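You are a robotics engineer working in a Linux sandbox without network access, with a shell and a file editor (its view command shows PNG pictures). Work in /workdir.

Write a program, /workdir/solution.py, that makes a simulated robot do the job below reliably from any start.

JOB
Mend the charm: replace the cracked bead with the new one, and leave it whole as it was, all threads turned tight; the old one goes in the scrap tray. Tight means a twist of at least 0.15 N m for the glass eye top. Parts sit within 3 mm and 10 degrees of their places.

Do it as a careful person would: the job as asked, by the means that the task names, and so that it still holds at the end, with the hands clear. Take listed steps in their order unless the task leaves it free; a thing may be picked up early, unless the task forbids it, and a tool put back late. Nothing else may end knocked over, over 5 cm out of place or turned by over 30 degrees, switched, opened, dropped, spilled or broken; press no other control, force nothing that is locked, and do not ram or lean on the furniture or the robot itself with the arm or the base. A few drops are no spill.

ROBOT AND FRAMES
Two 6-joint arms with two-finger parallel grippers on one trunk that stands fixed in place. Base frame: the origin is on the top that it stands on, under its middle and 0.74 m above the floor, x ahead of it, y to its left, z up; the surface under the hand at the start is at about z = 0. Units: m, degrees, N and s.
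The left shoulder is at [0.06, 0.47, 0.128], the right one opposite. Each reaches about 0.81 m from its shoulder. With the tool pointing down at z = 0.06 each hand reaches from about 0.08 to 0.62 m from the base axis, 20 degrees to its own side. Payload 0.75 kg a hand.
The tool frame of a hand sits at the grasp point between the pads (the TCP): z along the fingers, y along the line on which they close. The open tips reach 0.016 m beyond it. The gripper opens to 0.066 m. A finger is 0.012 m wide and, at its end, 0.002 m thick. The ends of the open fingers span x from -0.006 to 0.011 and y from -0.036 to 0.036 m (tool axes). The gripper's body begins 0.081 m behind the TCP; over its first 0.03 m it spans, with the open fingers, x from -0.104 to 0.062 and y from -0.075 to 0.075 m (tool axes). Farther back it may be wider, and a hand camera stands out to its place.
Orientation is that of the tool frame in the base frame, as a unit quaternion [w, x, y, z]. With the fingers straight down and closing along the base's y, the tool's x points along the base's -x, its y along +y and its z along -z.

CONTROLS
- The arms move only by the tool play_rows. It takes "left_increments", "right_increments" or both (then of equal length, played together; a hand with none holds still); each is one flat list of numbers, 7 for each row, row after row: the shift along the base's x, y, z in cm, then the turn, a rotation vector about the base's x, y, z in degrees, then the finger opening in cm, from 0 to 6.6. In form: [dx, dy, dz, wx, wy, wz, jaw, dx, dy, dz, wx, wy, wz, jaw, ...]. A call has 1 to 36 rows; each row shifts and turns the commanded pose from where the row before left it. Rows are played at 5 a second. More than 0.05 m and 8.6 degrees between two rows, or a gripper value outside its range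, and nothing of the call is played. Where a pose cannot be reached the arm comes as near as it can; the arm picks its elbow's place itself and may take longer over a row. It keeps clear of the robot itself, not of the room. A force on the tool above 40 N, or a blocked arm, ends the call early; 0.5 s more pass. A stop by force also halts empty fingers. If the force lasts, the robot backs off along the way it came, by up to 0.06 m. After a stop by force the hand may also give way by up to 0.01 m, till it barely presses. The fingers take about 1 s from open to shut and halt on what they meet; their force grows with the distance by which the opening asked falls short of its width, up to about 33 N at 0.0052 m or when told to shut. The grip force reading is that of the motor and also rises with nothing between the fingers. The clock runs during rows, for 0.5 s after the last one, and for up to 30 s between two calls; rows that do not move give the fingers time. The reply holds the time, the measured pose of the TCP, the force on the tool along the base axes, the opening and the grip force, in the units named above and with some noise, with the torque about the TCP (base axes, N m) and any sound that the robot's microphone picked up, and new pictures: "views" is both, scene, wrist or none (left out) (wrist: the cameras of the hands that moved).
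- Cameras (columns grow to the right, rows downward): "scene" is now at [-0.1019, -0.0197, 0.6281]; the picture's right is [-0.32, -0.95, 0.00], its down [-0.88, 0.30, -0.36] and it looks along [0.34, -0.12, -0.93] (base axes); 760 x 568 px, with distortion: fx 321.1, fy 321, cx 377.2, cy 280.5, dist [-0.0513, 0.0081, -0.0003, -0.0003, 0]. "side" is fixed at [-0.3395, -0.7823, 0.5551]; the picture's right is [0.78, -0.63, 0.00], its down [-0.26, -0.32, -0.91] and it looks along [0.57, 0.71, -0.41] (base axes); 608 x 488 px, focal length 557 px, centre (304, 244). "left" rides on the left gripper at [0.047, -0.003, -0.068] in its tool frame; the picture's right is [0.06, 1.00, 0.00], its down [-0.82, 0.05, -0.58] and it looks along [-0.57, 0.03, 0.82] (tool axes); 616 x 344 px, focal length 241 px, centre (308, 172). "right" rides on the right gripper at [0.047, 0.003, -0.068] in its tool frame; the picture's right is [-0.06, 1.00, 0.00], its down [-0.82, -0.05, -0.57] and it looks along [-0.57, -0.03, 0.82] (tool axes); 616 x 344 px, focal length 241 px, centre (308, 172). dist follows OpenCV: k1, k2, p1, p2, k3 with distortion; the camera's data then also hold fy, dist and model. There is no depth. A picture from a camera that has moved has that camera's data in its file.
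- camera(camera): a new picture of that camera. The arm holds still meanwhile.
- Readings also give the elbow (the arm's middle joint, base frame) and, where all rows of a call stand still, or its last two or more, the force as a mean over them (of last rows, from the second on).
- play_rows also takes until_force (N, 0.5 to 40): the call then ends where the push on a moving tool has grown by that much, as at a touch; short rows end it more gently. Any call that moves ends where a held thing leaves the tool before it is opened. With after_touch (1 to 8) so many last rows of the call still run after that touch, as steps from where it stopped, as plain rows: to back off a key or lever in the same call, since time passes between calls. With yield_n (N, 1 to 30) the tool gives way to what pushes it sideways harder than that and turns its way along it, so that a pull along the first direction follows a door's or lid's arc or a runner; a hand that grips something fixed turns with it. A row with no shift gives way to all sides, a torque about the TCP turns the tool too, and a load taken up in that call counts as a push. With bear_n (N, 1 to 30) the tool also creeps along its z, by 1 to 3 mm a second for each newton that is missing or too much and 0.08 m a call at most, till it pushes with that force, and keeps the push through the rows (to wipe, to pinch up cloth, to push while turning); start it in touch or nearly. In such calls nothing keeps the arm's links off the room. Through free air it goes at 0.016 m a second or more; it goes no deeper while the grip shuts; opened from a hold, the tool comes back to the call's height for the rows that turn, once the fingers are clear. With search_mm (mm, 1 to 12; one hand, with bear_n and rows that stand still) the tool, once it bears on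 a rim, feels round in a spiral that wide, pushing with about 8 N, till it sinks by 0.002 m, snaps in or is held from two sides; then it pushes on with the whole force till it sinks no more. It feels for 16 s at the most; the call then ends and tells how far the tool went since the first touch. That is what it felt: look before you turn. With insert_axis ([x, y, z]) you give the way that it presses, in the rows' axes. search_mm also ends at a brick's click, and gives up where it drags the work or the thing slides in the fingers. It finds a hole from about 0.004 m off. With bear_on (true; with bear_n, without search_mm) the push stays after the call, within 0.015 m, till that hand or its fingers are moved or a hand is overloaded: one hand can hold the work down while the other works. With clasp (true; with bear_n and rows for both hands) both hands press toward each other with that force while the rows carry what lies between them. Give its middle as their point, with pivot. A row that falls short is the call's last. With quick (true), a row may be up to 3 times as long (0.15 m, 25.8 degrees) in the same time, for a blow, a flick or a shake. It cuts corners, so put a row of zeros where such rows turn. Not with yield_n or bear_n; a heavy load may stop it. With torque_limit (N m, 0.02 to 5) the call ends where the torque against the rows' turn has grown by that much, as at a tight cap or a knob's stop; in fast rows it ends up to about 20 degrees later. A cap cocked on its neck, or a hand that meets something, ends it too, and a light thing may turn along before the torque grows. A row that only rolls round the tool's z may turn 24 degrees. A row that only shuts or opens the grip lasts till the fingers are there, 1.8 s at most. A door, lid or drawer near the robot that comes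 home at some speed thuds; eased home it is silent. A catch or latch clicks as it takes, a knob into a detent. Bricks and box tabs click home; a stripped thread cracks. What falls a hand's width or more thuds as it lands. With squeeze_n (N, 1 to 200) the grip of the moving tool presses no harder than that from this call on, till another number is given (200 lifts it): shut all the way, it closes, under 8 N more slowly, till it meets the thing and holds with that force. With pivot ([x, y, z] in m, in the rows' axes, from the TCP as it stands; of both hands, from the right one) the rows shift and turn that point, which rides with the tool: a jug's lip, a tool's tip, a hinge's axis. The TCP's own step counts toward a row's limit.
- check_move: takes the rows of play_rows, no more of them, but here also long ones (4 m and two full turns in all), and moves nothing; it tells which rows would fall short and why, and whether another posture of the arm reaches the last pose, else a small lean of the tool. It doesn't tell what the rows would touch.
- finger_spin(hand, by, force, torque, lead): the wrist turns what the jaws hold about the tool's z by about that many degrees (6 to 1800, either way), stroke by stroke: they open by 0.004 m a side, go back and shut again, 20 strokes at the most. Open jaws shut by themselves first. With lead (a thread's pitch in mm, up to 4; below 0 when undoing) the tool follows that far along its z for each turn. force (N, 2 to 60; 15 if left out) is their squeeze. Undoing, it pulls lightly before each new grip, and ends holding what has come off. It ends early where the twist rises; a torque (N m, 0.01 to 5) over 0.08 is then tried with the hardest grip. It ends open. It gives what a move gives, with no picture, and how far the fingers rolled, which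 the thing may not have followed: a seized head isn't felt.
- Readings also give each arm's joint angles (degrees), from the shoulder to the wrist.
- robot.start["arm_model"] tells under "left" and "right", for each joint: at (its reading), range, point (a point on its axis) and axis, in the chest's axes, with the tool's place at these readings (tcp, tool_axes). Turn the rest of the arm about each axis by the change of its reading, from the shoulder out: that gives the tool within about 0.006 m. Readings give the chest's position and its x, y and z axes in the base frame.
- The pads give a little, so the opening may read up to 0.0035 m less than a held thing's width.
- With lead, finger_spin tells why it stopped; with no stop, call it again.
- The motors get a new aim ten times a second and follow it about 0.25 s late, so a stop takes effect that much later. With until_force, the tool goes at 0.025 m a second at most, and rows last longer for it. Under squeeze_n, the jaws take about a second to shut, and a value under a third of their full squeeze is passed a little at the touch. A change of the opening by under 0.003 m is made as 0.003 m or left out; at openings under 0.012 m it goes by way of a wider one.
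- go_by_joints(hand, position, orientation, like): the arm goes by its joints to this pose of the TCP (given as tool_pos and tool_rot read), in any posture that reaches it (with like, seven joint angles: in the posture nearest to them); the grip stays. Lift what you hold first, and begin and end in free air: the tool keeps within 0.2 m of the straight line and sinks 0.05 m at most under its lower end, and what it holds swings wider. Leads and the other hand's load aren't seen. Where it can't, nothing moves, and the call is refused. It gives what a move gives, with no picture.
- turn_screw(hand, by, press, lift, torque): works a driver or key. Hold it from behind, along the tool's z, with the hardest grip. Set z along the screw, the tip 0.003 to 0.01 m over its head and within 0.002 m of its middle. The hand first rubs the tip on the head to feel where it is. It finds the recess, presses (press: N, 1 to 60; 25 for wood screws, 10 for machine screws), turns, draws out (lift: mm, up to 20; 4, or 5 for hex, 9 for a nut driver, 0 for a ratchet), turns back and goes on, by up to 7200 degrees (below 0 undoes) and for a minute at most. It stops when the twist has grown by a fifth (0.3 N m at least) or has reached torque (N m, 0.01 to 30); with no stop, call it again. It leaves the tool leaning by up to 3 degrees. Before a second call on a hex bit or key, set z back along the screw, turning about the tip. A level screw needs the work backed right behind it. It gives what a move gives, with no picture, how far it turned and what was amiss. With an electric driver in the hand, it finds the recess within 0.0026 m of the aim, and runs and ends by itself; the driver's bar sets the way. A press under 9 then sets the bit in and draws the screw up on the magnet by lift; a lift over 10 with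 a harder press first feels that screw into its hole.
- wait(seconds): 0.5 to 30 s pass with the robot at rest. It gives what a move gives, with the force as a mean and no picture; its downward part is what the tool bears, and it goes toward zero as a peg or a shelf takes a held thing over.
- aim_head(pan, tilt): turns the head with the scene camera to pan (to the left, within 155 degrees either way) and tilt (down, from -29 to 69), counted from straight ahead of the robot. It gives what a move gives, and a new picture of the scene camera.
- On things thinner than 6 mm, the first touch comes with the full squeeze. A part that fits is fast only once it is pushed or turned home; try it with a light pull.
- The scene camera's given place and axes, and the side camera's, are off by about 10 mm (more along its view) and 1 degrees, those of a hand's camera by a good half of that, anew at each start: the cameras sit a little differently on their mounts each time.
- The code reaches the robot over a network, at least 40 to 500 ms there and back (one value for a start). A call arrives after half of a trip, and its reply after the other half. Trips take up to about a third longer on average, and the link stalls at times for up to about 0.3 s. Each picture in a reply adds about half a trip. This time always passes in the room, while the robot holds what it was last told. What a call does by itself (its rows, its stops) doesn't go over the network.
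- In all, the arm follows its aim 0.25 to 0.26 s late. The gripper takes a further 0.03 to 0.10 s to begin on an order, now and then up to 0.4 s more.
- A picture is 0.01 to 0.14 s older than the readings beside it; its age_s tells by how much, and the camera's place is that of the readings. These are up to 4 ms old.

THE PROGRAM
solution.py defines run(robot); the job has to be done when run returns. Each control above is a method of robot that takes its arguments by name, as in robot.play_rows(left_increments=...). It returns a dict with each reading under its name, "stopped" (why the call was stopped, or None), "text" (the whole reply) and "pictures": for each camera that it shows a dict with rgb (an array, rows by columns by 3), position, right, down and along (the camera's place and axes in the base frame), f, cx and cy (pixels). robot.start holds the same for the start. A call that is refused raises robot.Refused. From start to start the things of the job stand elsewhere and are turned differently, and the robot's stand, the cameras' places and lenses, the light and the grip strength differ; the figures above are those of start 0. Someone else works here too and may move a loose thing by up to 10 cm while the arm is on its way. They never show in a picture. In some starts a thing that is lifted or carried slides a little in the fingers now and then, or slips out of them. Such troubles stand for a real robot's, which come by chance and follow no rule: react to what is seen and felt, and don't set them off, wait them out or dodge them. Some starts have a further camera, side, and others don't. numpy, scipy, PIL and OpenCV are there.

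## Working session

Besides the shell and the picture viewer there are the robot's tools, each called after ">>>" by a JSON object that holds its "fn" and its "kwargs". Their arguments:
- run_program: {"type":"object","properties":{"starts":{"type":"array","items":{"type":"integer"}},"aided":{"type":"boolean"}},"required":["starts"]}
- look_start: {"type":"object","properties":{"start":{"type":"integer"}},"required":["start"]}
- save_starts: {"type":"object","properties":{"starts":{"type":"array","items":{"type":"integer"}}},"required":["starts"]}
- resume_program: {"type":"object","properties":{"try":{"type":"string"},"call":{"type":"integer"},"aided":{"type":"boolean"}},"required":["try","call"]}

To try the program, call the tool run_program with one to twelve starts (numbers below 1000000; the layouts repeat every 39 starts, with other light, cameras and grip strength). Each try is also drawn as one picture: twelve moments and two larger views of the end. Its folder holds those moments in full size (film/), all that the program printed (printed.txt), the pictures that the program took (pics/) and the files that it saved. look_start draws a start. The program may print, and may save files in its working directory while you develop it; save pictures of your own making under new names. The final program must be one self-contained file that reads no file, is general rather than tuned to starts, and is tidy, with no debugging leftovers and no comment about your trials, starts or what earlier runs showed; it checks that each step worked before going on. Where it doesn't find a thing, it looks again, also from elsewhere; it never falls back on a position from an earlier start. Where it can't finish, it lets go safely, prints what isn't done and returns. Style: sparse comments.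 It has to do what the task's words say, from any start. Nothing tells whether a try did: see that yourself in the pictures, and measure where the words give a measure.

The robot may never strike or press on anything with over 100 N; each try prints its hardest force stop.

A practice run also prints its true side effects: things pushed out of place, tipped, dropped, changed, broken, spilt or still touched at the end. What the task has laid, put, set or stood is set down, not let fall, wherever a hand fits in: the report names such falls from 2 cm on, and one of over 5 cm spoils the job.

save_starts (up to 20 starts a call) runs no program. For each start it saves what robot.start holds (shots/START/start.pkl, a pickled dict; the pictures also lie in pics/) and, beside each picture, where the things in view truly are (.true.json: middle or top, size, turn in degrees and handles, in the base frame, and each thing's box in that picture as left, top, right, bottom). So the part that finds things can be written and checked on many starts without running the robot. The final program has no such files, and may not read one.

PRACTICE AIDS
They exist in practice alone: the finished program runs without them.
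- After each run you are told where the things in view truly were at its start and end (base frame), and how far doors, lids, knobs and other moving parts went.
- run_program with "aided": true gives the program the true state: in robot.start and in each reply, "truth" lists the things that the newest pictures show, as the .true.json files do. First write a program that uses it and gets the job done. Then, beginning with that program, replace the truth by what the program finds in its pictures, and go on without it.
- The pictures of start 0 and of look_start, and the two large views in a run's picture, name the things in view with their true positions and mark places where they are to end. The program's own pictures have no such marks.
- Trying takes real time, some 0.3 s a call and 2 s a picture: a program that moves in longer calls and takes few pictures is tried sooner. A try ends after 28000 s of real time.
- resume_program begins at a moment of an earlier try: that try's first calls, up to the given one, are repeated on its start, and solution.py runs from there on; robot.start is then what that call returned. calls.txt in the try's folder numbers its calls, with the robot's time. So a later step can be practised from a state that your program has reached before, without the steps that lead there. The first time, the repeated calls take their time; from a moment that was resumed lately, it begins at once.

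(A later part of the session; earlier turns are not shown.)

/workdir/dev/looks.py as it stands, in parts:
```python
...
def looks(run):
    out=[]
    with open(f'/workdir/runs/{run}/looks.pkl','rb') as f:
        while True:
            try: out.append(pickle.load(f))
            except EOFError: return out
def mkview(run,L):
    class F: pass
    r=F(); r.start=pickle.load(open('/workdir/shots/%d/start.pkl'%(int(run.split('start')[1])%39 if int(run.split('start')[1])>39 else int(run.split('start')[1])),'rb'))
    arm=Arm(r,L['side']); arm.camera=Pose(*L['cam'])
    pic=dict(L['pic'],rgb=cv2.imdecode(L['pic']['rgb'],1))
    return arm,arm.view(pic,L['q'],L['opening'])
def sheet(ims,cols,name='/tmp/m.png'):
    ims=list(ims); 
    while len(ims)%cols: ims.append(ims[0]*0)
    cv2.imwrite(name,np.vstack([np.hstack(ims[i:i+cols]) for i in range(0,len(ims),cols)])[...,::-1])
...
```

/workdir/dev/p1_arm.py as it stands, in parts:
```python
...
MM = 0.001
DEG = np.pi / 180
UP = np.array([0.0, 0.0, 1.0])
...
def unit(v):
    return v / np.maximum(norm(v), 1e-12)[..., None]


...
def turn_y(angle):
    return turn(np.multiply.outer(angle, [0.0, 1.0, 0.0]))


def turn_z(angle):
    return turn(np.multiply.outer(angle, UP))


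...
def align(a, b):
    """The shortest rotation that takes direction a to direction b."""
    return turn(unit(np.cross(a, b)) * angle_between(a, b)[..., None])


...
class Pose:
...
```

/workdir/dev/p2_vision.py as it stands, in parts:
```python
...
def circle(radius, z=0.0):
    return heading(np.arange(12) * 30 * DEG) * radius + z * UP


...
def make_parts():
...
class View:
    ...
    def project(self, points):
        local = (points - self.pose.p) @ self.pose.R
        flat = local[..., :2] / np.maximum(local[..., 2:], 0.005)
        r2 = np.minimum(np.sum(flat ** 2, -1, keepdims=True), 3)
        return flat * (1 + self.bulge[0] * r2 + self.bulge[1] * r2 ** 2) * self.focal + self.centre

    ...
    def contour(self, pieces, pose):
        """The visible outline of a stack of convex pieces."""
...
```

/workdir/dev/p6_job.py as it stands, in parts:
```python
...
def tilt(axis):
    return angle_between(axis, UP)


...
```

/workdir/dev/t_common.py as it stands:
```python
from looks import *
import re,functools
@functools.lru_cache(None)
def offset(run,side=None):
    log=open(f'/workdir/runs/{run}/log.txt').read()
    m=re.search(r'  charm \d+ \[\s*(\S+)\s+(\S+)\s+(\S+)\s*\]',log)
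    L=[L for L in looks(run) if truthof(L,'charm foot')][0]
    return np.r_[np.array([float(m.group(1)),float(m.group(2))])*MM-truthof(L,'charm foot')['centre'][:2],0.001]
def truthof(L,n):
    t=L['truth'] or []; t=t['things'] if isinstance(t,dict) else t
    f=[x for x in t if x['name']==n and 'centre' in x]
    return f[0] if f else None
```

```bash
cd /workdir && cat > /tmp/dbg.py <<'E'
import sys; sys.path.insert(0,'/workdir/dev')
from t_common import *
top=make_parts()[-1]
def ov(v,items,box,k=3):
    im=cv2.resize(v.image.astype(np.uint8),None,fx=k,fy=k,interpolation=cv2.INTER_CUBIC)
    for pieces,pose,col in items:
        for a in v.project(v.contour(pieces,pose)[0]): cv2.circle(im,tuple(np.round(((a+.5)*k-.5)*8).astype(int)),8,col,-1,shift=3)
    return im[box[1]*k:box[3]*k,box[0]*k:box[2]*k]
ims=[]
for run,n,hold in (('018_start0',395,None),('018_start0',397,None),('018_start0',402,[5.9,0,6.9,4.9,-1.3])):
    Ls=looks(run); L=min(Ls,key=lambda L:abs(L['n']-n)); arm,v=mkview(run,L); T=truthof(L,top.name); print(L['n'],T,v.tool.p,tilt(-v.tool.axis)/DEG)
    items=[]
    if hold:
        ax=unit(np.r_[np.array(hold[3:])*DEG,-1]); P=v.tool@Pose(np.array(hold[:3])*MM,align(-UP,ax)@turn_z(np.pi/2)@turn_y(np.pi)); items=[(top.pieces,P,(255,0,0))]
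    ims.append(ov(v,items,(208,40,408,230)))
sheet(ims,3)
E
python3 /tmp/dbg.py
```

```text
397 {'name': 'glass eye top', 'centre': [0.037, 0.13, 0.078], 'size': [0.044, 0.018, 0.059], 'yaw': 20.0, 'tilt': 1, 'foot_top_z': [0.049, 0.108]} [0.  0.1 0.1] 0.966369087788471
397 {'name': 'glass eye top', 'centre': [0.037, 0.13, 0.078], 'size': [0.044, 0.018, 0.059], 'yaw': 20.0, 'tilt': 1, 'foot_top_z': [0.049, 0.108]} [0.  0.1 0.1] 0.966369087788471
402 {'name': 'glass eye top', 'centre': [0.138, 0.022, 0.18], 'size': [0.044, 0.018, 0.059], 'yaw': 10.0, 'tilt': 6, 'foot_top_z': [0.15, 0.211]} [0.1 0.  0.2] 4.7822734723925135
```

View /tmp/m.png

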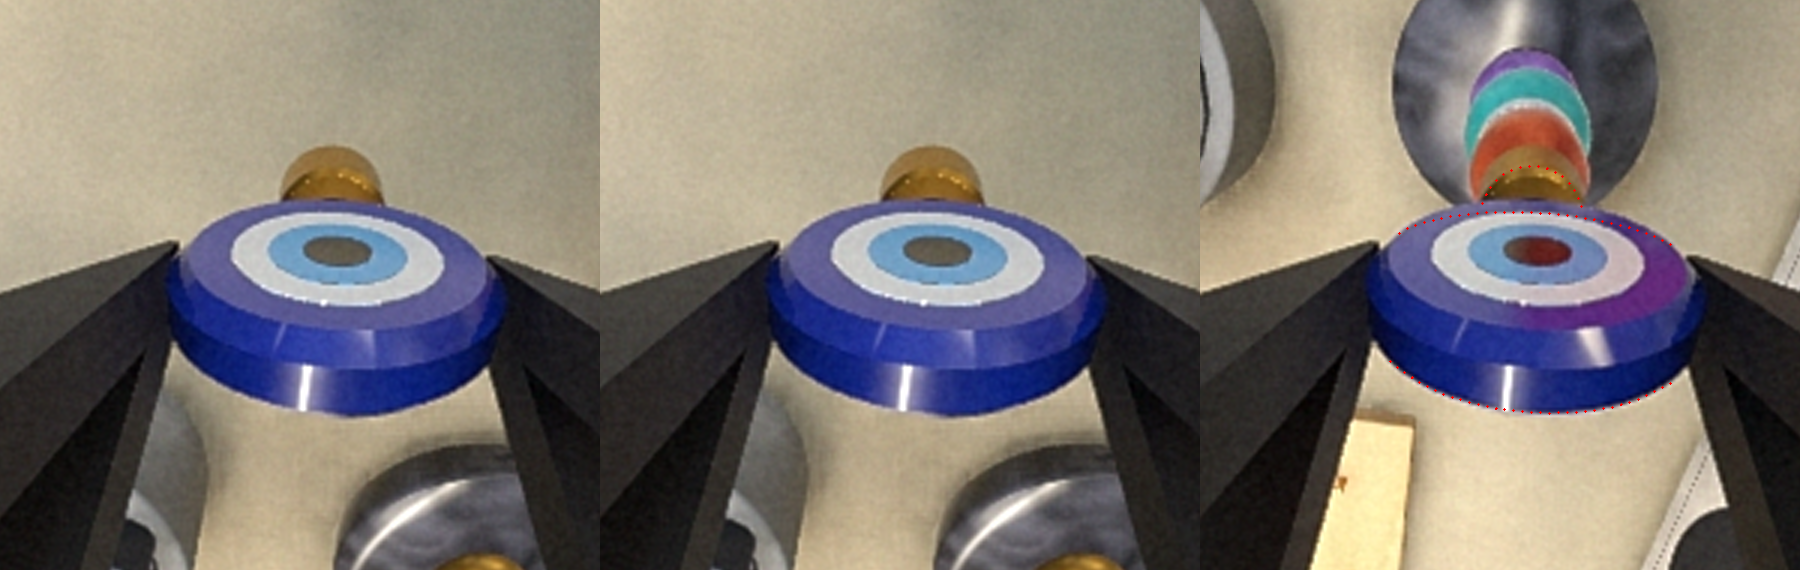

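```bash
cd /workdir; ls dev; wc -l dev/p*.py; cat dev/p6_job.py
```

```text
build.sh
conf.json
crop.py
d_note.py
d_run.py
e1.py
e2.py
e3.py
e4.py
e5.py
e6.py
e_common.py
fit0.py
kin.py
looks.py
mk.sh
mont.py
off.py
p1_arm.py
p2_vision.py
p3_room.py
p4_calib.py
p5_scene.py
p6_job.py
st.py
t_col.py
t_col2.py
t_common.py
t_head.py
t_lay.py
t_scene.py
t_see.py
t_shape.py
t_shape2.py
t_sp.py
t_sp2.py
t_tray.py
x0.py
x1.py
  322 dev/p1_arm.py
  374 dev/p2_vision.py
  104 dev/p3_room.py
   58 dev/p4_calib.py
   78 dev/p5_scene.py
  776 dev/p6_job.py
 1712 total


# ---------------------------------------------------------------- the job

PITCH = 0.8 * MM
THREAD = 4.8 * MM
TRAY_FLOOR = 0.004
ROD_REACH = 0.535
PANS = (0, 50, -50, 140, -140)
YAWS = np.arange(0, 360, 10) * DEG
LEANS = np.array([0, 10, -10, 20, -20, 30, -30, 38, -38, 44, -44, 49, -49]) * DEG
# Where the charm's middle is in the tool's frame (mm), the hand's roll and its least lean (degrees).
CALIBRATION = [((-90, 0, 180), 0, 10), ((-50, 35, 160), 20, 0), ((-20, 0, 158), -60, 0),
               ((-20, 0, 158), 60, 0), ((-50, 0, 152), 0, 0)]


def tilt(axis):
    return angle_between(axis, UP)


def yaw_of(vector):
    return np.arctan2(vector[1], vector[0])


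def tip_depth(R, opening):
    """How far below the TCP the fingertips reach."""
    corners = np.vstack([(FINGER[0] + [0, opening / 2, 0]) * [1, side, 1] for side in (1, -1)])
    return -(R[..., 2, :] @ corners.T).min(-1)


class Job:
    def __init__(self, robot):
        self.robot = robot
        self.arms = [Arm(robot, side) for side in ("left", "right")]
        self.room = Room(self.arms)
        self.parts = self.cracked, self.new, self.spacer, self.carnelian, self.top = make_parts()
        self.rod = [self.cracked, self.spacer, self.carnelian, self.top]
        self.mended = [self.new, self.spacer, self.carnelian, self.top]
        self.new.where = "table"
        self.charm = self.tray = self.leaflet = self.table = None
        self.head_error = np.zeros(3)
        self.calibrated, self.decoys, self.failed = [], [], []
        self.anchor = self.seated = None
        self.undone = 0
        self.tight = self.checked = False

    # ---- moving

    def update_room(self):
        if self.charm:
            topped = self.top in self.rod
            self.room.put("foot", post(self.charm.p, 0.045, 0.02))
            self.room.put("charm", post(self.charm.p, 0.023 if topped else 0.017, 0.2 if topped else ROD_TOP * MM))
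        for part in self.parts:
            if part.where in ("table", "tray") and part.pose:
                self.room.put(part.name, part.pose(part.points[::4]))
            else:
                self.room.remove(part.name)

    def go(self, arm, pose):
        self.update_room()
        for other in self.arms:
            if other is not arm:
                self.go_home(other)
        self.room.travel(arm, pose)

    def go_home(self, arm):
        if norm(arm.pose.p - arm.home.p) > 0.03:
            self.update_room()
            self.room.travel(arm, arm.home)

    def rate(self, arm, p, R, rise, skip=(), opening=None):
        """The cost of tool poses that are reached from this far above or behind; infinite where they can't be."""
        self.update_room()
        ways = [0, UP * rise / 2, UP * rise, -R[:, :, 2] * min(rise, 0.05)]
        q = np.array([arm.solve(p + way, R) for way in ways])
        cost = np.where(arm.slack(q).min(0) > 3 * DEG, 0.1 * np.abs(q[0, :, 5]), np.inf)
        able = np.isfinite(cost)
        if able.any():
            def gap(skip):
                return np.min([self.room.clearance(arm, posture[able], skip, opening, load=False) for posture in q], 0)

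            low, room = gap((*skip, "table")), gap((*skip, "table", "board", "tray"))
            cost[able] += np.where((gap(skip) > -0.003) & (room > 0), 0, np.inf)
            cost[able] += 60 * np.maximum(0.025 - room, 0) + 100 * np.maximum(0.004 - low, 0)
        return cost

    def viewpoint(self, arm, target, spot, roll=0, lean=0):
        """A free tool pose that has the target at this spot (mm) of the tool's frame, or None."""
        self.update_room()
        bearing = arm.bearing(target)
        for lean in [*range(lean, 51, 10), -15]:
            R = downward(bearing - roll * DEG, lean * DEG, bearing)
            pose = Pose(target - R @ spot * MM, R)
            q = arm.solve(pose.p, pose.R)
            if arm.slack(q) > 3 * DEG and self.room.clearance(arm, q)[0] > 0.015:
                return pose
        return None

    def nearest(self, place):
        return min(self.arms, key=lambda arm: arm.distance(place))

    # ---- looking

    def overview(self, pan=0):
        for arm in self.arms:
            self.go_home(arm)
        view = Overview(self.robot.aim_head(pan=pan, tilt=69)["pictures"]["scene"])
        view.pose = view.pose @ Pose(self.head_error)
        return view

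    def views(self):
        """Pictures of the table from ever other places."""
        for pan in PANS:
            yield self.overview(pan)
        for arm in self.arms:
            for ahead in (0.3, 0.15, -0.1):
                target = np.array([ahead, np.sign(arm.shoulder[1]) * 0.15, 0])
                pose = self.viewpoint(arm, target, (-60, 0, 320))
                if pose and not arm.held:
                    self.go(arm, pose)
                    yield arm.look()

    def survey(self):
        """Finds the charm, the tray and what stands in the way."""
        charm = tray = None
        for count, view in enumerate(self.views(), 1):
            if not self.leaflet:
                pose, score = view.leaflet()
                note("leaflet", pose.p, score)
                if score > 1.2:
                    self.leaflet = pose
                    self.room.put("leaflet", pose(LEAFLET))
            if self.leaflet:
                view.cover(self.leaflet(LEAFLET))
            if "board" not in self.room.solids:
                pose, score = view.slab("wood", BOARD)
                note("board", pose.p, score)
                if score > 0.2:
                    self.room.put("board", pose(BOARD))
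            tray = tray or self.see_tray(view)
            if not charm:
                pose, score = view.charm(self.rod)
                note("charm", pose.p, score)
                if score > 0.6:
                    charm = self.charm = pose
                    self.table = view
            if charm and tray and (self.leaflet or count >= len(PANS)):
                return
        raise Trouble("the tray is not to be seen" if charm else "the charm is not to be seen")

    def see_tray(self, view, near=None):
        pose, score = view.slab("red", TRAY, near)
        note("tray", pose.p / MM, yaw_of(pose.R[:, 0]) / DEG, score)
        if score > 0.5:
            self.tray = pose
            self.room.put("tray", pose(TRAY))
        return score > 0.5

    def calibrate_arm(self):
        """Calibrates the next arm, and with the first one the head's camera, on the charm."""
        arm = min((arm for arm in self.arms if arm not in self.calibrated), key=lambda arm: arm.distance(self.charm.p))
        shots = []
        for spot, roll, lean in CALIBRATION:
            pose = self.viewpoint(arm, self.charm.p + 0.09 * UP, spot, roll, lean)
            if pose:
                self.go(arm, pose)
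                shots.append((arm.picture(), arm.read.copy(), arm.opening))
        place = calibrate(arm, shots, stack(self.rod), self.charm.p, 0.004 if self.calibrated else 0.02) if shots else None
        if place is None:
            self.charm = None
            raise Trouble("the hand's camera does not find the charm")
        if not self.calibrated:
            self.head_error += (place - self.charm.p) @ self.table.pose.R
            self.charm, self.leaflet = Pose(place), None
            self.room.remove("board")
            self.survey()
            self.charm = Pose(place)
        self.calibrated.append(arm)

    def cover_others(self, view, part):
        if self.leaflet:
            view.cover(self.leaflet(LEAFLET))
        for _, points in stack(self.rod)[1:]:
            view.cover(self.charm(points))
        for other in self.parts:
            if other is not part and other.where in ("table", "tray") and other.pose:
                for _, points in other.pieces:
                    view.cover(other.pose(points * (1.5 if other.colour == part.colour else 1)))

    def sightings(self, view, part, height=0.014):
        places = [place for place in view.spots(part, height)
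                  if -0.35 < place[0] < 0.55 and abs(place[1]) < 0.5 and norm(place[:2]) > 0.05
                  and all(norm(place - decoy) > 0.03 for decoy in self.decoys)]
        return places if part.last is None else sorted(places, key=lambda place: norm(place - part.last) // 0.15)

    def find(self, part):
        """Looks for a part whose place is not known."""
        if part.last is not None and norm((part.last - self.charm.p)[:2]) < 0.05:
            view = self.look_at_charm()
            part.last = None
            if self.shows_on_rod(view, part):
                part.where = "rod"
                self.rod.append(part)
                return
        for view in self.views():
            self.cover_others(view, part)
            places = self.sightings(view, part)
            note("find", part.name, [place / MM for place in places])
            if places:
                part.pose = part.standing(places[0])
                return
        self.decoys.clear()
        raise Trouble(f"the {part.name} is not to be seen")

    def look_at_charm(self):
        arm = self.nearest(self.charm.p)
        pose = self.viewpoint(arm, self.charm.p + 0.09 * UP, (-80, 0, 175), 0, 10)
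        if not pose:
            raise Trouble("there is no free view of the charm")
        self.go(arm, pose)
        return arm.look()

    def shows_on_rod(self, view, part):
        share = view.likeness(part.pieces[-1:], self.charm.shifted(part.seat * UP)).get(part.colour, 0)
        note("on rod?", part.name, share)
        return share > (0.12 if part.flat else 0.3)

    def see(self, view, part):
        """Notes the pose of a loose part, if the hand's picture shows it."""
        def rated(poses, reach, loose=False):
            for guess in poses:
                upright = tilt(guess.axis) < 5 * DEG and not loose
                lean = 1e-4 if part.round else 0.02 if upright else 0.25
                spread = (0.01, 0.01, 0.002 if upright and not part.round else 0.005, lean, lean, 0.25 if part.flat else 1e-4)
                pose, share = view.best_fit(part.details, [guess], reach, spread)
                evidence = view.evidence(part, pose)
                bottom = pose.p[2] - part.extent(pose.R, -UP)
                if evidence > 0.3 and share > 0.5 and -0.008 < bottom < 0.025:
                    odd = 0.15 * (not upright) + 0.15 * (norm(pose.p - part.pose.p) > 0.015) + 10 * max(-0.003 - bottom, 0)
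                    yield share + 0.5 * evidence - odd * (not part.round), pose

        def best():
            return max(fits, key=lambda fit: fit[0])

        self.cover_others(view, part)
        fits = [(0, None), *rated([part.pose], 0), *rated([part.pose], 25)]
        for place in self.sightings(view, part, max(part.below, 0.012))[:4] if best()[0] < 1.1 else []:
            fits += rated(part.resting(place)[0], 20)
        for place in self.sightings(view, part)[:3] if best()[0] < 1.1 else []:
            fits += rated(view.turns(place) if part.flat else part.resting(place)[1], 0 if part.flat else 20, True)
        score, pose = best()
        note("  see", part.name, len(fits), score, *([pose.p / MM, pose.axis, tilt(pose.axis) / DEG] if pose else []), tr(self.robot.last, part.name))
        if score > 0.8:
            part.pose = pose
        return score > 0.8

    def see_charm(self, view):
        pieces, upright = stack(self.rod), Pose(self.charm.p)
        for reach in (0, 12, 60):
            guess = view.shift_onto(pieces, upright, reach) if reach else upright
            pose, share = view.fit(pieces, Pose(np.r_[guess.p[:2], upright.p[2]]), (0.01, 0.01, 0.002, 0.01, 0.01, 1e-4))
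            note("  charm", reach, pose.p / MM, pose.axis[:2] / DEG, share)
            if share > 0.6:
                if self.anchor is None or norm(pose.p - self.charm.p) > 0.015:
                    self.anchor = pose.p
                self.charm = pose
                return
        self.charm = None
        raise Trouble("the charm is not where it was")

    def see_held(self, arm, view):
        """Notes how the part sits in the fingers, and hides it in the picture."""
        part, guess = arm.held, view.tool @ arm.hold
        lean = 0.05 if part.flat else 1e-4
        pose, share = view.best_fit(part.details, [guess], 0, (0.003, 0.003, 0.003, lean, lean, lean))
        if share < 0.8:
            lean = 1e-4 if part.round else 0.2
            guesses = [Pose(guess.p, turn(view.tool.R[:, 1] * angle * DEG) @ guess.R) for angle in (0, 15, -15)]
            slid, better = view.best_fit(part.details, guesses, 30, (0.005, 0.005, 0.005, lean, lean, lean))
            if better > share + 0.1:
                pose, share = slid, better
        bore = view.bore(pose.p) if part.round else None
        if bore is not None:
            pose = Pose(pose.p, align(pose.axis, bore * np.sign(bore @ pose.axis)) @ pose.R)
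        if share > 0.45:
            arm.hold = view.tool.inverse() @ pose
        note("  held", part.name, arm.hold.p / MM, arm.hold.axis[:2] / DEG, share, arm.opening / MM)
        for _, points in part.pieces:
            view.cover((view.tool @ arm.hold)(points))

    # ---- gripping and setting down

    def grasps(self, part, pose):
        """Tool axes that grip a part, and how unhandy the part then sits in the fingers."""
        if part.flat:
            lines = pose.R @ np.vstack([heading(np.array([0, 25, -25, 45, -45]) * DEG)[:, [0, 2, 1]], [0, 1, 0]]).T
            lines = lines.T[np.abs(lines[2]) < 0.6]
        elif part.round or abs(pose.axis[2]) > 0.9:
            lines = heading(YAWS[YAWS < np.pi])
        else:
            lines = heading(yaw_of(pose.axis) + np.array([0, np.pi / 2]))
        lines = np.vstack([lines, -lines])
        down = unit(lines * lines[:, 2:] - UP)
        R = (np.stack([np.cross(lines, down), lines, down], -1)[:, None] @ turn_y(LEANS)).reshape(-1, 3, 3)
        skew = angle_between(-R[:, :, 2], pose.axis)
        across = np.abs(R[:, :, 1] @ pose.axis) + part.flat * np.abs(R[:, :, 1] @ pose.R[:, 1])
        if part is self.cracked:
            return R, tilt(-R[:, :, 2])
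        return R, 4 * (skew if part.flat else np.minimum(skew, np.pi - skew)) + 3 * across

    def gripping(self, part, pose, R):
        """Where the TCP is to grip a part, with the fingertips clear of what it rests on."""
        p = pose.p - R @ part.grip
        floor = pose.p[2] - part.extent(pose.R, -UP)
        return p + np.maximum(floor + 0.002 + tip_depth(R, part.gape) - p[..., 2], 0)[..., None] * UP
< truncated lines 364-484 >
...           return
        raise Trouble("the tray is not where it was")

    def over_tray(self, arm):
        goal, cost = self.choose_placing(arm, self.tray.p + TRAY_FLOOR * UP, 0.07, ("tray",))
        if not np.isfinite(cost):
            raise Trouble("the tray is out of reach")
        return goal

    def in_tray(self, place):
        return np.all(np.abs(self.tray.inverse()(place)[:2]) < TRAY.max(0)[:2] - 0.005)

    def find_bore(self, arm, bead):
        """Looks at a bead from several sides till its bore shows."""
        for roll, lean in [(0, 0), (90, 0), (-90, 0), (165, 0), (0, 30), (45, 10), (-45, 10), (135, 0), (-135, 0)]:
            pose = self.viewpoint(arm, bead.pose.p, (-5, 0, 70), roll, lean)
            if pose:
                self.go(arm, pose)
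                view = arm.look()
                if not self.see(view, bead):
                    return False
                bore = view.bore(bead.pose.p)
                note("bore", roll, lean, None if bore is None else (bore, tilt(bore) / DEG))
                if bore is not None:
                    bead.pose = Pose(bead.pose.p, align(UP, bore) if tilt(bore) > 18 * DEG else None)
                    return True
        bead.pose = Pose(bead.pose.p, turn_z(arm.bearing(bead.pose.p)) @ turn([90 * DEG, 0, 0]))
        return True

    def inspect(self, arm, part):
        """Looks at a loose part from above."""
        guess = part.pose.p
        for height, roll in ((120, 0), (200, 0), (150, 90), (150, -90)):
            pose = self.viewpoint(arm, guess, (-10, 0, height), roll)
            if pose:
                self.go(arm, pose)
                if self.see(arm.look(), part):
                    return
        self.decoys.append(guess)
        part.pose = None
        raise Trouble(f"the {part.name} is not where it was")

    def destination(self, part):
        return self.tray.p if part is self.cracked else self.charm.p

    def arm_for(self, part, place):
        """The arm that is to take a part: one that can also deliver it, if there is one."""
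        def stretch(arm):
            return max(arm.distance(place) - (part.where == "table") * 0.03, arm.distance(self.destination(part)))

        arm = min(self.arms, key=stretch)
        return arm if stretch(arm) < ROD_REACH and arm.distance(place) < 0.565 else self.nearest(place)

    def pick(self, part):
        """Takes a part from the table."""
        arm = self.arm_for(part, part.pose.p)
        if arm.jaw != part.gape:
            arm.set_jaw(part.gape)
        self.inspect(arm, part)
        if part is self.cracked and self.in_tray(part.pose.p):
            part.where = "tray"
            return
        if part is self.new and not self.find_bore(arm, part):
            raise Trouble(f"the {part.name} is not where it was")
        skip = (part.name, "tray") if self.in_tray(part.pose.p) else (part.name,)
        R = self.choose_grasp(arm, part, part.pose, 0.05, skip)

        def goal():
            before = part.pose
            if not self.see(arm.look(), part) or norm(part.pose.p - before.p) > 0.008:
                raise Trouble(f"the {part.name} has moved")
            if part.round:
                part.pose = Pose(part.pose.p, before.R)
            return Pose(self.gripping(part, part.pose, R), R)

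        self.go(arm, Pose(self.gripping(part, part.pose, R) - 0.05 * R[:, 2], R))
        grasp = goal()
        if not arm.slide(grasp, 5 * MM, until_force=20):
            self.failed.append(grasp)
            raise Trouble(f"something is in the way at the {part.name}")
        arm.settle(goal(), 0.8 * MM, 2)
        self.grip(arm, part, part.pose)
        arm.withdraw(0.05 * UP)
        self.see_held(arm, arm.look())

    # ---- the rod

    def take_off(self, part):
        """Draws the uppermost bead off the rod."""
        arm = self.arm_for(part, self.charm.p)
        arm.set_jaw(part.gape)
        rise = ROD_TOP * MM + 0.035 - part.seat - part.grip[2]
        R = self.choose_grasp(arm, part, Pose(self.charm(part.seat * UP)), rise, ("charm",))

        def goal():
            return Pose(self.charm(part.seat * UP) - R @ part.grip, R)

        self.approach(arm, lambda: goal().shifted(rise * UP))
        if not arm.slide(goal(), 5 * MM, until_force=20):
            raise Trouble(f"something is in the way at the {part.name}")
        self.see_charm(arm.look())
        arm.settle(goal(), 0.8 * MM, 2)
        self.grip(arm, part, Pose(self.charm(part.seat * UP)))
        self.rod.remove(part)
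        self.draw_off(arm)

    def draw_off(self, arm):
        part = arm.held
        arm.slide(arm.pose.shifted((ROD_TOP * MM + 0.02 + part.below - part.seat) * UP), 4 * MM)
        view = arm.look()
        self.see_held(arm, view)
        self.see_charm(view)

    def approach(self, arm, goal):
        """Goes to a pose above the charm, which may have been moved meanwhile."""
        for _ in range(4):
            before = self.charm.p
            self.go(arm, goal())
            view = arm.look()
            if arm.held:
                self.see_held(arm, view)
            self.see_charm(view)
            if norm(self.charm.p - before) < 0.008:
                return
        raise Trouble("the charm keeps moving")

    def thread(self, arm):
        """Sets the held part on the rod."""
        part = arm.held
        over = ROD_TOP * MM + part.below
        seat = part.seat + (THREAD if part.flat else 0)
        start, cost = self.choose_placing(arm, self.charm((seat - part.below) * UP), over + 0.025 - seat, ("charm",), False)
        if not np.isfinite(cost):
            raise Trouble("the rod is out of reach")

        def goal(height):
            R = align(start.R @ arm.hold.axis, UP) @ start.R
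            return Pose(self.charm(ROD_TOP * MM * UP) + (height - ROD_TOP * MM) * UP - R @ arm.hold.p, R)

        self.approach(arm, lambda: goal(over + 0.025))
        for aside in [0 * UP, *(2 * MM * start.R[:, k] * side for k in (0, 1) for side in (1, -1))]:
            for attempt in range(6):
                arm.arrive(goal(over + 0.006).shifted(aside))
                view = arm.look()
                self.see_held(arm, view)
                self.see_charm(view)
                miss = goal(over + 0.006).p + aside - arm.pose.p
                note("  miss", miss / MM, rel(arm.reply, part.name))
                if norm(miss[:2]) < (0.6 + 0.1 * attempt) * MM:
                    break
            arm.lower(goal(max(over - 0.01, seat - 0.003)).p[2], goal(over + 0.002).p[2])
            note("lowered", (arm.pose.p - goal(over).p) / MM, arm.force)
            if arm.pose.p[2] < goal(over - (0.0025 if part.flat else 0.006)).p[2]:
                break
            arm.slide(arm.pose.shifted(0.01 * UP))
        else:
            raise Trouble(f"the {part.name} does not go on the rod")
        if part.flat:
            arm.held, part.where, part.pose = None, "rod", arm.pose @ arm.hold
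            self.rod.append(part)
            arm.bear(10)
            self.turn_top(arm, 98 * DEG)
            return
        self.set_down(arm, goal(seat).p[2], "rod")
        self.rod.append(part)
        arm.slide(arm.pose.shifted((ROD_TOP * MM + 0.035 - part.seat - part.grip[2]) * UP), 6 * MM)
        view = arm.look()
        self.see_charm(view)
        note("on rod", view.likeness(stack(self.rod), self.charm), rel(arm.reply, part.name))

    # ---- the top

    def see_top(self, view):
        """Notes the poses of the charm and its top, and gives the top's height over its seat."""
        self.see_charm(view)
        top, spread = self.top, (0.002, 0.002, 0.002, 0.01, 0.01, 0.2)
        rise = (top.pose.p - self.charm.p)[2] - top.seat if top.pose else 0

        def turned(yaw):
            return self.charm @ Pose((top.seat + np.clip(rise, 0, THREAD)) * UP, turn_z(yaw))

        def blueness(yaw):
            return np.sum(view.colours["blue"][view.regions(top.pieces, turned(yaw))[0]["blue"]] - 0.15)

        yaw = max(np.arange(0, 180, 6) * DEG, key=blueness)
        yaws = [yaw, yaw - 10 * DEG, yaw + 10 * DEG] + ([yaw_of(top.pose.R[:, 0])] if top.pose else [])
        top.pose, share = view.best_fit(top.pieces, [turned(yaw) for yaw in yaws], 0, spread)
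        rise = (top.pose.p - self.charm.p)[2] - top.seat
        note("  top", rise / MM, yaw_of(top.pose.R[:, 0]) / DEG, share)
        return rise

    def top_grasp(self, arm, roll):
        """The tool pose that grips the top by its rim, with the wrist rolled about so far."""
        bearing = arm.bearing(self.charm.p)
        now = bearing - yaw_of(self.top.pose.R[:, 1]) if self.top.pose else roll
        R = downward(bearing - (now - roll + np.pi / 2) % np.pi + np.pi / 2 - roll)
        place = self.top.pose.p if self.top.pose else self.charm(self.top.seat * UP)
        return Pose(place - R @ self.top.grip, R)

    def reach_top(self, arm, roll):
        arm.set_jaw(self.top.gape)
        self.top.pose = None
        self.approach(arm, lambda: self.top_grasp(arm, 0).shifted(0.05 * UP))
        self.see_top(arm.look())
        self.go(arm, self.top_grasp(arm, roll).shifted(0.05 * UP))
        self.see_top(arm.look())
        if not arm.slide(self.top_grasp(arm, roll), 5 * MM, until_force=20):
            raise Trouble("something is in the way at the top")

    def grip_top(self, arm, roll):
        """Closes the fingers on the top's rim; gives its height over its seat."""
        rise = self.see_top(arm.look())
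        back = (self.anchor - self.charm.p) * [1, 1, 0]
        arm.settle(self.top_grasp(arm, roll).shifted(unit(back) * min(0.1 * norm(back), 1 * MM)), 0.8 * MM, 2)
        arm.set_jaw(0.0)
        if abs(arm.opening + 0.002 - self.top.width) > 0.004:
            raise Trouble("the fingers have missed the top")
        return rise

    def turn_top(self, arm, roll, **options):
        """Turns the gripped top, then takes the load off; False where the twist ended the turn."""
        before = arm.pose
        done = arm.roll_to(roll, **options)
        note("  turned", done, arm.q[5] / DEG, arm.force, arm.torque * 100, rel(arm.reply, self.top.name))
        self.top.pose = Pose(self.top.pose.p, arm.pose.R @ before.R.T @ self.top.pose.R)
        arm.bear(0)
        return done

    def unscrew(self):
        arm, top = self.nearest(self.charm.p), self.top
        self.reach_top(arm, 82 * DEG)
        rises = []
        for stroke in range(30):
            rises.append(self.grip_top(arm, 82 * DEG))
            stuck = stroke < 1 or (stroke > 2 and rises[-1] - rises[-4] < PITCH / 2 and rises[-1] < THREAD / 3)
            arm.bear(15 if stuck else 10)
            self.turn_top(arm, -98 * DEG)
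            self.undone += PITCH / 2
            if self.undone > THREAD + PITCH / 4:
                if self.top_is_free(arm):
                    return
                self.undone -= PITCH
            arm.set_jaw(0.056)
            arm.roll_to(82 * DEG)
        raise Trouble("the top does not come off")

    def top_is_free(self, arm):
        """Lifts the top a little and sees whether the charm stays down."""
        top, start, charm = self.top, arm.pose, self.charm
        arm.held, arm.hold, arm.taken = top, start.inverse() @ top.pose, start.R
        self.rod.remove(top)
        top.where = "hand"
        arm.slide(start.shifted(0.012 * UP), 3 * MM)
        view = arm.look()
        self.see_held(arm, view)
        fits = [view.fit(stack(self.rod), charm.shifted(lift * UP), (0.01, 0.01, 0.002, 0.02, 0.02, 1e-4)) for lift in (0, 0.009)]
        lift = max(fits, key=lambda fit: fit[1])[0].p[2] - charm.p[2]
        note("lift", lift / MM, [fit[1] for fit in fits], arm.force, rel(arm.reply, top.name))
        if lift < 0.004:
            arm.slide(start.shifted(0.03 * UP), 5 * MM)
            return True
        arm.held, top.where = None, "rod"
        self.rod.append(top)
        arm.slide(start, 2 * MM)
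        return False

    def tighten(self):
        arm = next((arm for arm in self.arms if arm.jaw == 0), self.nearest(self.charm.p))
        if arm.jaw == 0:
            arm.set_jaw(0.056)
            arm.roll_to(-82 * DEG)
        else:
            self.reach_top(arm, -82 * DEG)
        for stroke in range(30):
            rise = self.grip_top(arm, -82 * DEG)
            near = rise < 1.5 * MM
            arm.bear(15 if near else 8)
            done = self.turn_top(arm, 98 * DEG, step=(8 if near else 20) * DEG, torque_limit=0.2)
            arm.set_jaw(0.056)
            if not done:
                self.tight = True
                arm.withdraw(0.06 * UP)
                return
            arm.roll_to(-82 * DEG)
        raise Trouble("the top does not get tight")

    # ---- the order of work

    def can_thread(self, arm):
        return (self.cracked.where == "tray" and arm.held is self.mended[len(self.rod)]
                and tilt(-arm.hold.axis) < 15 * DEG
                and (arm.distance(self.charm.p) < ROD_REACH or arm is self.nearest(self.charm.p)))

    def advance(self):
        """Does the next step, whatever state things are in."""
        arm = next((arm for arm in self.arms if arm.held), None)
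        lost = next((part for part in self.parts if part.where == "table" and not part.pose), None)
        if not self.charm or not self.tray:
            self.survey()
        elif len(self.calibrated) < 2:
            self.calibrate_arm()
        elif arm and arm.held is self.cracked and (arm.distance(self.tray.p) < 0.56 or arm is self.nearest(self.tray.p)):
            self.scrap(arm)
        elif arm:
            self.thread(arm) if self.can_thread(arm) else self.park(arm)
        elif lost:
            self.find(lost)
        elif self.rod != self.mended[:len(self.rod)]:
            self.unscrew() if self.rod[-1] is self.top else self.take_off(self.rod[-1])
        elif self.cracked.where != "tray":
            self.pick(self.cracked)
        elif self.rod != self.mended:
            self.pick(self.mended[len(self.rod)])
        elif not self.tight:
            self.tighten()
        else:
            self.check()

    def check(self):
        for arm in self.arms:
            self.go_home(arm)
        self.checked = True

    def back_off(self):
        """Gets both hands straight up into free air."""
        for arm in self.arms:
            if not arm.held and arm.jaw == 0:
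                arm.set_jaw(arm.gape)
            pose = arm.pose
            if pose.p[2] < 0.22:
                at_rod = self.room.gap(pose.p, [name for name in self.room.solids if name != "charm"]) < 0.03
                clear = 0.22 if self.top in self.rod or arm.held is self.top else 0.195
                arm.withdraw(max(clear - pose.p[2], 0) * UP if at_rod else -0.05 * pose.axis)
            arm.get_in_step()

    def start(self):
        for arm in self.arms:
            arm.get_in_step()
            arm.sweep(arm.solve(np.r_[arm.pose.p[:2], arm.home.p[2]], arm.pose.R))
            arm.sweep(arm.solve(arm.home.p, arm.home.R))
```

```bash
cd /workdir; cat dev/p1_arm.py
```

```text
"""Mends the glass eye charm: swaps the cracked bead for the new one."""
import cv2
import numpy as np
from scipy.optimize import least_squares
from scipy.sparse.csgraph import dijkstra
from scipy.spatial import ConvexHull
from scipy.spatial.transform import Rotation

MM = 0.001
DEG = np.pi / 180
UP = np.array([0.0, 0.0, 1.0])
OPEN = 0.066


class Trouble(Exception):
    """A step did not work out; it may be tried again."""


# ---------------------------------------------------------------- geometry

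def norm(v):
    return np.linalg.norm(v, axis=-1)


def unit(v):
    return v / np.maximum(norm(v), 1e-12)[..., None]


def turn(vector):
    return Rotation.from_rotvec(vector).as_matrix()


def turn_vector(matrix):
    return Rotation.from_matrix(matrix).as_rotvec()


def turn_y(angle):
    return turn(np.multiply.outer(angle, [0.0, 1.0, 0.0]))


def turn_z(angle):
    return turn(np.multiply.outer(angle, UP))


def angle_between(a, b):
    return np.arccos(np.clip(np.sum(unit(a) * unit(b), -1), -1, 1))


def align(a, b):
    """The shortest rotation that takes direction a to direction b."""
    return turn(unit(np.cross(a, b)) * angle_between(a, b)[..., None])


def heading(angle):
    return np.stack([np.cos(angle), np.sin(angle), 0 * angle], -1)


def downward(yaw, lean=0.0, toward=None):
    """Tool pointing down, its camera looking along yaw, its tips leant toward a heading."""
    toward = yaw if toward is None else toward
    axis = heading(np.asarray(toward, float) - np.pi / 2)
    return turn(axis * np.asarray(lean, float)[..., None]) @ turn_z(yaw) @ np.diag([-1.0, 1.0, -1.0])


class Pose:
    def __init__(self, p, R=None):
        self.p = np.array(p, float)
        self.R = np.eye(3) if R is None else np.array(R, float)

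    def __matmul__(self, other):
        return Pose(self.p + self.R @ other.p, self.R @ other.R)

    def __call__(self, points):
        return np.asarray(points) @ self.R.T + self.p

    def inverse(self):
        return Pose(-self.p @ self.R, self.R.T)

    def shifted(self, shift):
        return Pose(self.p + shift, self.R)

    @property
    def axis(self):
        return self.R[:, 2]


# ---------------------------------------------------------------- arms

class Arm:
    """One arm. Joint angles are in radians, and mirrored for the left arm."""

    LOW = np.array([-30, -98, 27, -130, 14, -170]) * DEG
    HIGH = np.array([170, 66, 168, 130, 121, 170]) * DEG
    PLAY = np.array([0.14, 0.68, 0.32, 0.2, 0.3, 0.18]) * DEG
    STIFFNESS = np.array([265, 227])

    def __init__(self, robot, side):
        self.robot, self.side = robot, side
        model = robot.start["arm_model"][side]
        points = np.array(model["point"]) + [0, 0, robot.start["chest position"][2]]
        self.hand = np.sign(model["axis"][0][2])
        self.low, self.high = self.LOW.copy(), self.HIGH.copy()
        if self.hand < 0:
            self.low[0], self.high[0] = -self.HIGH[0], -self.LOW[0]
        self.shoulder = points[1]
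        upper = points[3] - points[1]
        wrist_to_tcp = np.array(model["tcp"]) - model["point"][5]
        self.lengths = norm(upper), norm(points[5] - points[3]), norm(wrist_to_tcp)
        forward = heading(model["at"][0] * DEG * self.hand)
        self.crook = np.arctan2(upper @ forward, upper[2]) - model["at"][1] * DEG
        self.offset = np.zeros(6)
        self.bias = np.zeros(6)
        self.take(robot.start)
        self.command, self.aim = self.read.copy(), self.read.copy()
        self.in_step = False
        self.way = np.zeros(6)
        self.jaw = self.gape = OPEN
        self.held = self.hold = self.taken = None
        self.home = Pose([0.28, self.shoulder[1], 0.33], downward(0.0))
        picture = robot.start["pictures"][side]
        axes = np.array([picture["right"], picture["down"], picture["along"]]).T
        camera = Pose(picture["position"], Rotation.from_matrix(axes).as_matrix())
        self.camera = self.pose.inverse() @ camera

    def links(self, q):
        """Elbow, wrist, TCP and tool axes for one or many postures."""
        q = np.moveaxis(q, -1, 0)
        forward = heading(q[0])
        joints, place = [], self.shoulder
        for length, slope in zip(self.lengths, (q[1] + self.crook, q[1] + q[2])):
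            place = place + length * (forward * np.sin(slope)[..., None] + UP * np.cos(slope)[..., None])
            joints.append(place)
        R = turn_z(q[0]) @ turn_y(q[1] + q[2]) @ turn_z(q[3]) @ turn_y(q[4]) @ turn_z(q[5])
        return joints[0], joints[1], place + self.lengths[2] * R[..., 2], R

    def forward(self, q):
        return Pose(*self.links(q)[2:])

    def solve(self, p, R):
        """Postures for one or many tool poses; out of reach, the arm is stretched."""
        a, b, c = self.lengths
        x, y, z = np.moveaxis(p - c * R[..., 2] - self.shoulder, -1, 0)
        waist = (np.arctan2(y, x) * self.hand + np.pi / 2) % (2 * np.pi) - np.pi / 2
        waist = waist * self.hand
        bend = np.arccos(np.clip((x * x + y * y + z * z - a * a - b * b) / (2 * a * b), -1, 1))
        upper = np.arctan2(np.hypot(x, y), z) - np.arctan2(b * np.sin(bend), a + b * np.cos(bend))
        W = np.swapaxes(turn_z(waist) @ turn_y(upper + bend), -1, -2) @ R
        return np.stack([waist, upper - self.crook, bend + self.crook,
                         np.arctan2(W[..., 1, 2], W[..., 0, 2]),
                         np.arccos(np.clip(W[..., 2, 2], -1, 1)),
                         np.arctan2(W[..., 2, 1], -W[..., 2, 0])], -1)

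    def slack(self, q):
        """How far the postures are from the nearest joint limit."""
        return np.minimum(q - self.low, self.high - q).min(-1)

    def bearing(self, p):
        return np.arctan2(p[..., 1] - self.shoulder[1], p[..., 0] - self.shoulder[0])

    def distance(self, p):
        return norm((p - self.shoulder)[..., :2])

    def take(self, reply):
        w, x, y, z = reply[self.side + "_tool_rot"]
        R = Rotation.from_quat([x, y, z, w]).as_matrix()
        self.read = self.solve(np.array(reply[self.side + "_tool_pos"]), R)
        self.opening = reply[self.side + "_opening"]
        self.force = np.array(reply[self.side + "_contact_force"])
        self.torque = np.array(reply[self.side + "_ft_torque"])
        self.reply = reply

    @property
    def q(self):
        return self.read + self.offset

    @property
    def pose(self):
        return self.forward(self.q)

    def rows(self, commands):
        _, _, p, R = self.links(np.vstack([self.command, commands]))
        turns = turn_vector(R[1:] @ np.swapaxes(R[:-1], 1, 2)) / DEG
        rows = np.c_[np.diff(p, axis=0) * 100, turns, np.full(len(turns), self.jaw * 100)]
        return {self.side + "_increments": rows.ravel().tolist()}

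    def play(self, commands, **options):
        """Plays joint commands as rows; False if they were cut short."""
        for first in range(0, len(commands), 36):
            part = commands[first:first + 36]
            self.take(self.robot.play_rows(**self.rows(part), **options))
            self.command = part[-1].copy()
            stopped = self.reply["stopped"] or "out of reach" in self.reply["text"]
            if stopped:
                note("stop", self.reply["text"][:300], self.reply["stopped"])
                self.command, self.aim, self.in_step = self.read - self.bias, self.read.copy(), False
                self.way[:] = 0
                if self.held:
                    self.take(self.robot.wait(seconds=1.5))
            self.check_grip()
            if stopped:
                return False
        return True

    def check_grip(self):
        if self.held and self.opening < 0.005:
            part, self.held = self.held, None
            part.where, part.pose, part.last = "table", None, self.pose.p
            raise Trouble(f"the {part.name} has slipped out of the fingers")

    def get_in_step(self):
        """Rows are relative, so in free air the commanded pose is set to a known one."""
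        if not self.in_step:
            pose = self.forward(self.command)
            x, y, z, w = Rotation.from_matrix(pose.R).as_quat()
            self.take(self.robot.go_by_joints(hand=self.side, position=pose.p.tolist(), orientation=[w, x, y, z]))
            self.in_step = True

    def follow(self, path, onward=False, **options):
        """Follows true postures, leading each joint by its friction; onward, it continues the last path."""
        at, command, commands = self.aim if onward else self.read.copy(), self.command.copy(), []
        moved = np.zeros(6, bool)
        for q in np.atleast_2d(path) - self.offset:
            step = np.abs(q - at) > 0.07 * DEG
            self.way[step] = np.sign(q - at)[step]
            at[step] = q[step]
            command[step] = (q - self.bias + self.way * self.PLAY)[step]
            moved |= step
            commands.append(command.copy())
        self.aim = at
        done = self.play(np.array(commands), **options)
        if done and not onward:
            self.bias[moved] += 0.7 * (self.read - at)[moved]
        return done

    def line(self, start, end, step=0.01):
        """Postures along the straight way between two tool poses."""
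        twist = turn_vector(end.R @ start.R.T)
        count = int(max(norm(end.p - start.p) / step, norm(twist) / (5 * DEG))) + 1
        t = np.arange(1, count + 1)[:, None] / count
        return self.solve(start.p + t * (end.p - start.p), turn(t * twist) @ start.R)

    def slide(self, end, step=0.01, **options):
        path = self.line(self.pose, end, step)
        if self.slack(path).min() < -4 * DEG or np.abs(np.diff(path, axis=0, prepend=[self.q])).max() > 0.6:
            raise Trouble("the way is out of reach")
        return self.follow(path, **options)

    def withdraw(self, shift):
        """Shifts the hand as far as the arm can."""
        path = self.line(self.pose, self.pose.shifted(shift), 5 * MM)
        able = np.logical_and.accumulate(self.slack(path) > min(self.slack(self.q), 0) - 1 * DEG)
        if able.any():
            self.follow(path[able])

    def sweep(self, q):
        """Moves all joints evenly to a posture."""
        _, _, p, R = self.links(np.linspace(self.q, q, 21))
        turns = norm(turn_vector(R[1:] @ np.swapaxes(R[:-1], 1, 2)))
        count = int(20 * max(norm(np.diff(p, axis=0)).max() / 0.03, turns.max() / (6.5 * DEG))) + 1
        return self.follow(np.linspace(self.q, q, count + 1)[1:])

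    def arrive(self, end):
        """Comes to a pose with each joint running as it does on the way down, so that friction acts alike."""
        q, below = self.solve(np.array([end.p, end.p - 0.01 * UP]), end.R)
        before = q - np.where(below < q - 1e-4, -0.5, 0.5) * DEG
        self.follow([before, before, (before + q) / 2, q])

    def lower(self, height, free, step=2 * MM, force=5):
        """Goes on straight down, by steps from the free height on; False where it meets something."""
        last = self.forward(self.aim + self.offset)
        start, end = (Pose(np.r_[last.p[:2], min(z, last.p[2])], last.R) for z in (free, height))
        if free < last.p[2] and not self.follow(self.line(last, start, 5 * MM), onward=True):
            return False
        least = self.force[2]
        for q in self.line(start, end, step):
            if not self.follow(q, onward=True) or self.force[2] > least + force:
                return False
            note("   lower", (self.pose.p - self.forward(q).p) / MM, self.force)
            least = min(least, self.force[2])
        return True

    def settle(self, end, within=0.5 * MM, tries=5):
        for _ in range(tries):
            miss = (end.p - self.pose.p) * [1, 1, 0.4]
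            if norm(miss) < within and norm(turn_vector(end.R.T @ self.pose.R)) < 1 * DEG:
                break
            self.slide(end)

    def bear(self, force):
        """Presses straight down from where the hand stands; 0 takes the load off."""
        elbow, _, tcp, _ = self.links(self.read)
        levers = (tcp - [self.shoulder, elbow]) @ heading(self.read[0])
        command = self.command.copy()
        command[1:3] = (self.read - self.bias + self.PLAY * np.sign(force))[1:3] + force * levers / self.STIFFNESS
        self.play(np.linspace(self.command, command, 3)[1:])

    def roll_to(self, angle, step=23 * DEG, **options):
        count = int(abs(angle - self.q[5]) / step) + 1
        path = np.tile(self.command, (count, 1))
        path[:, 5] = np.linspace(self.command[5], angle - self.offset[5], count + 1)[1:]
        return self.play(path, **options)

    def set_jaw(self, width, **options):
        self.jaw, self.gape = width, width or self.gape
        self.play(self.command[None], **options)

    def picture(self):
        """Takes a picture, with the waist's motor eased so that it does not creep."""
        self.play(np.r_[self.read[0], self.command[1:]][None], views="wrist")
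        return self.reply["pictures"][self.side]

    def look(self):
        picture = self.picture()
        return self.view(picture, self.q, self.opening)

    def view(self, picture, q, opening):
        view = Overview(picture, self.forward(q) @ self.camera)
        view.tool = self.forward(q)
        for side in (-1, 1):
            for piece in FINGER:
                view.cover(view.tool((piece + [0, opening / 2, 0]) * [1, side, 1]))
        return view
```

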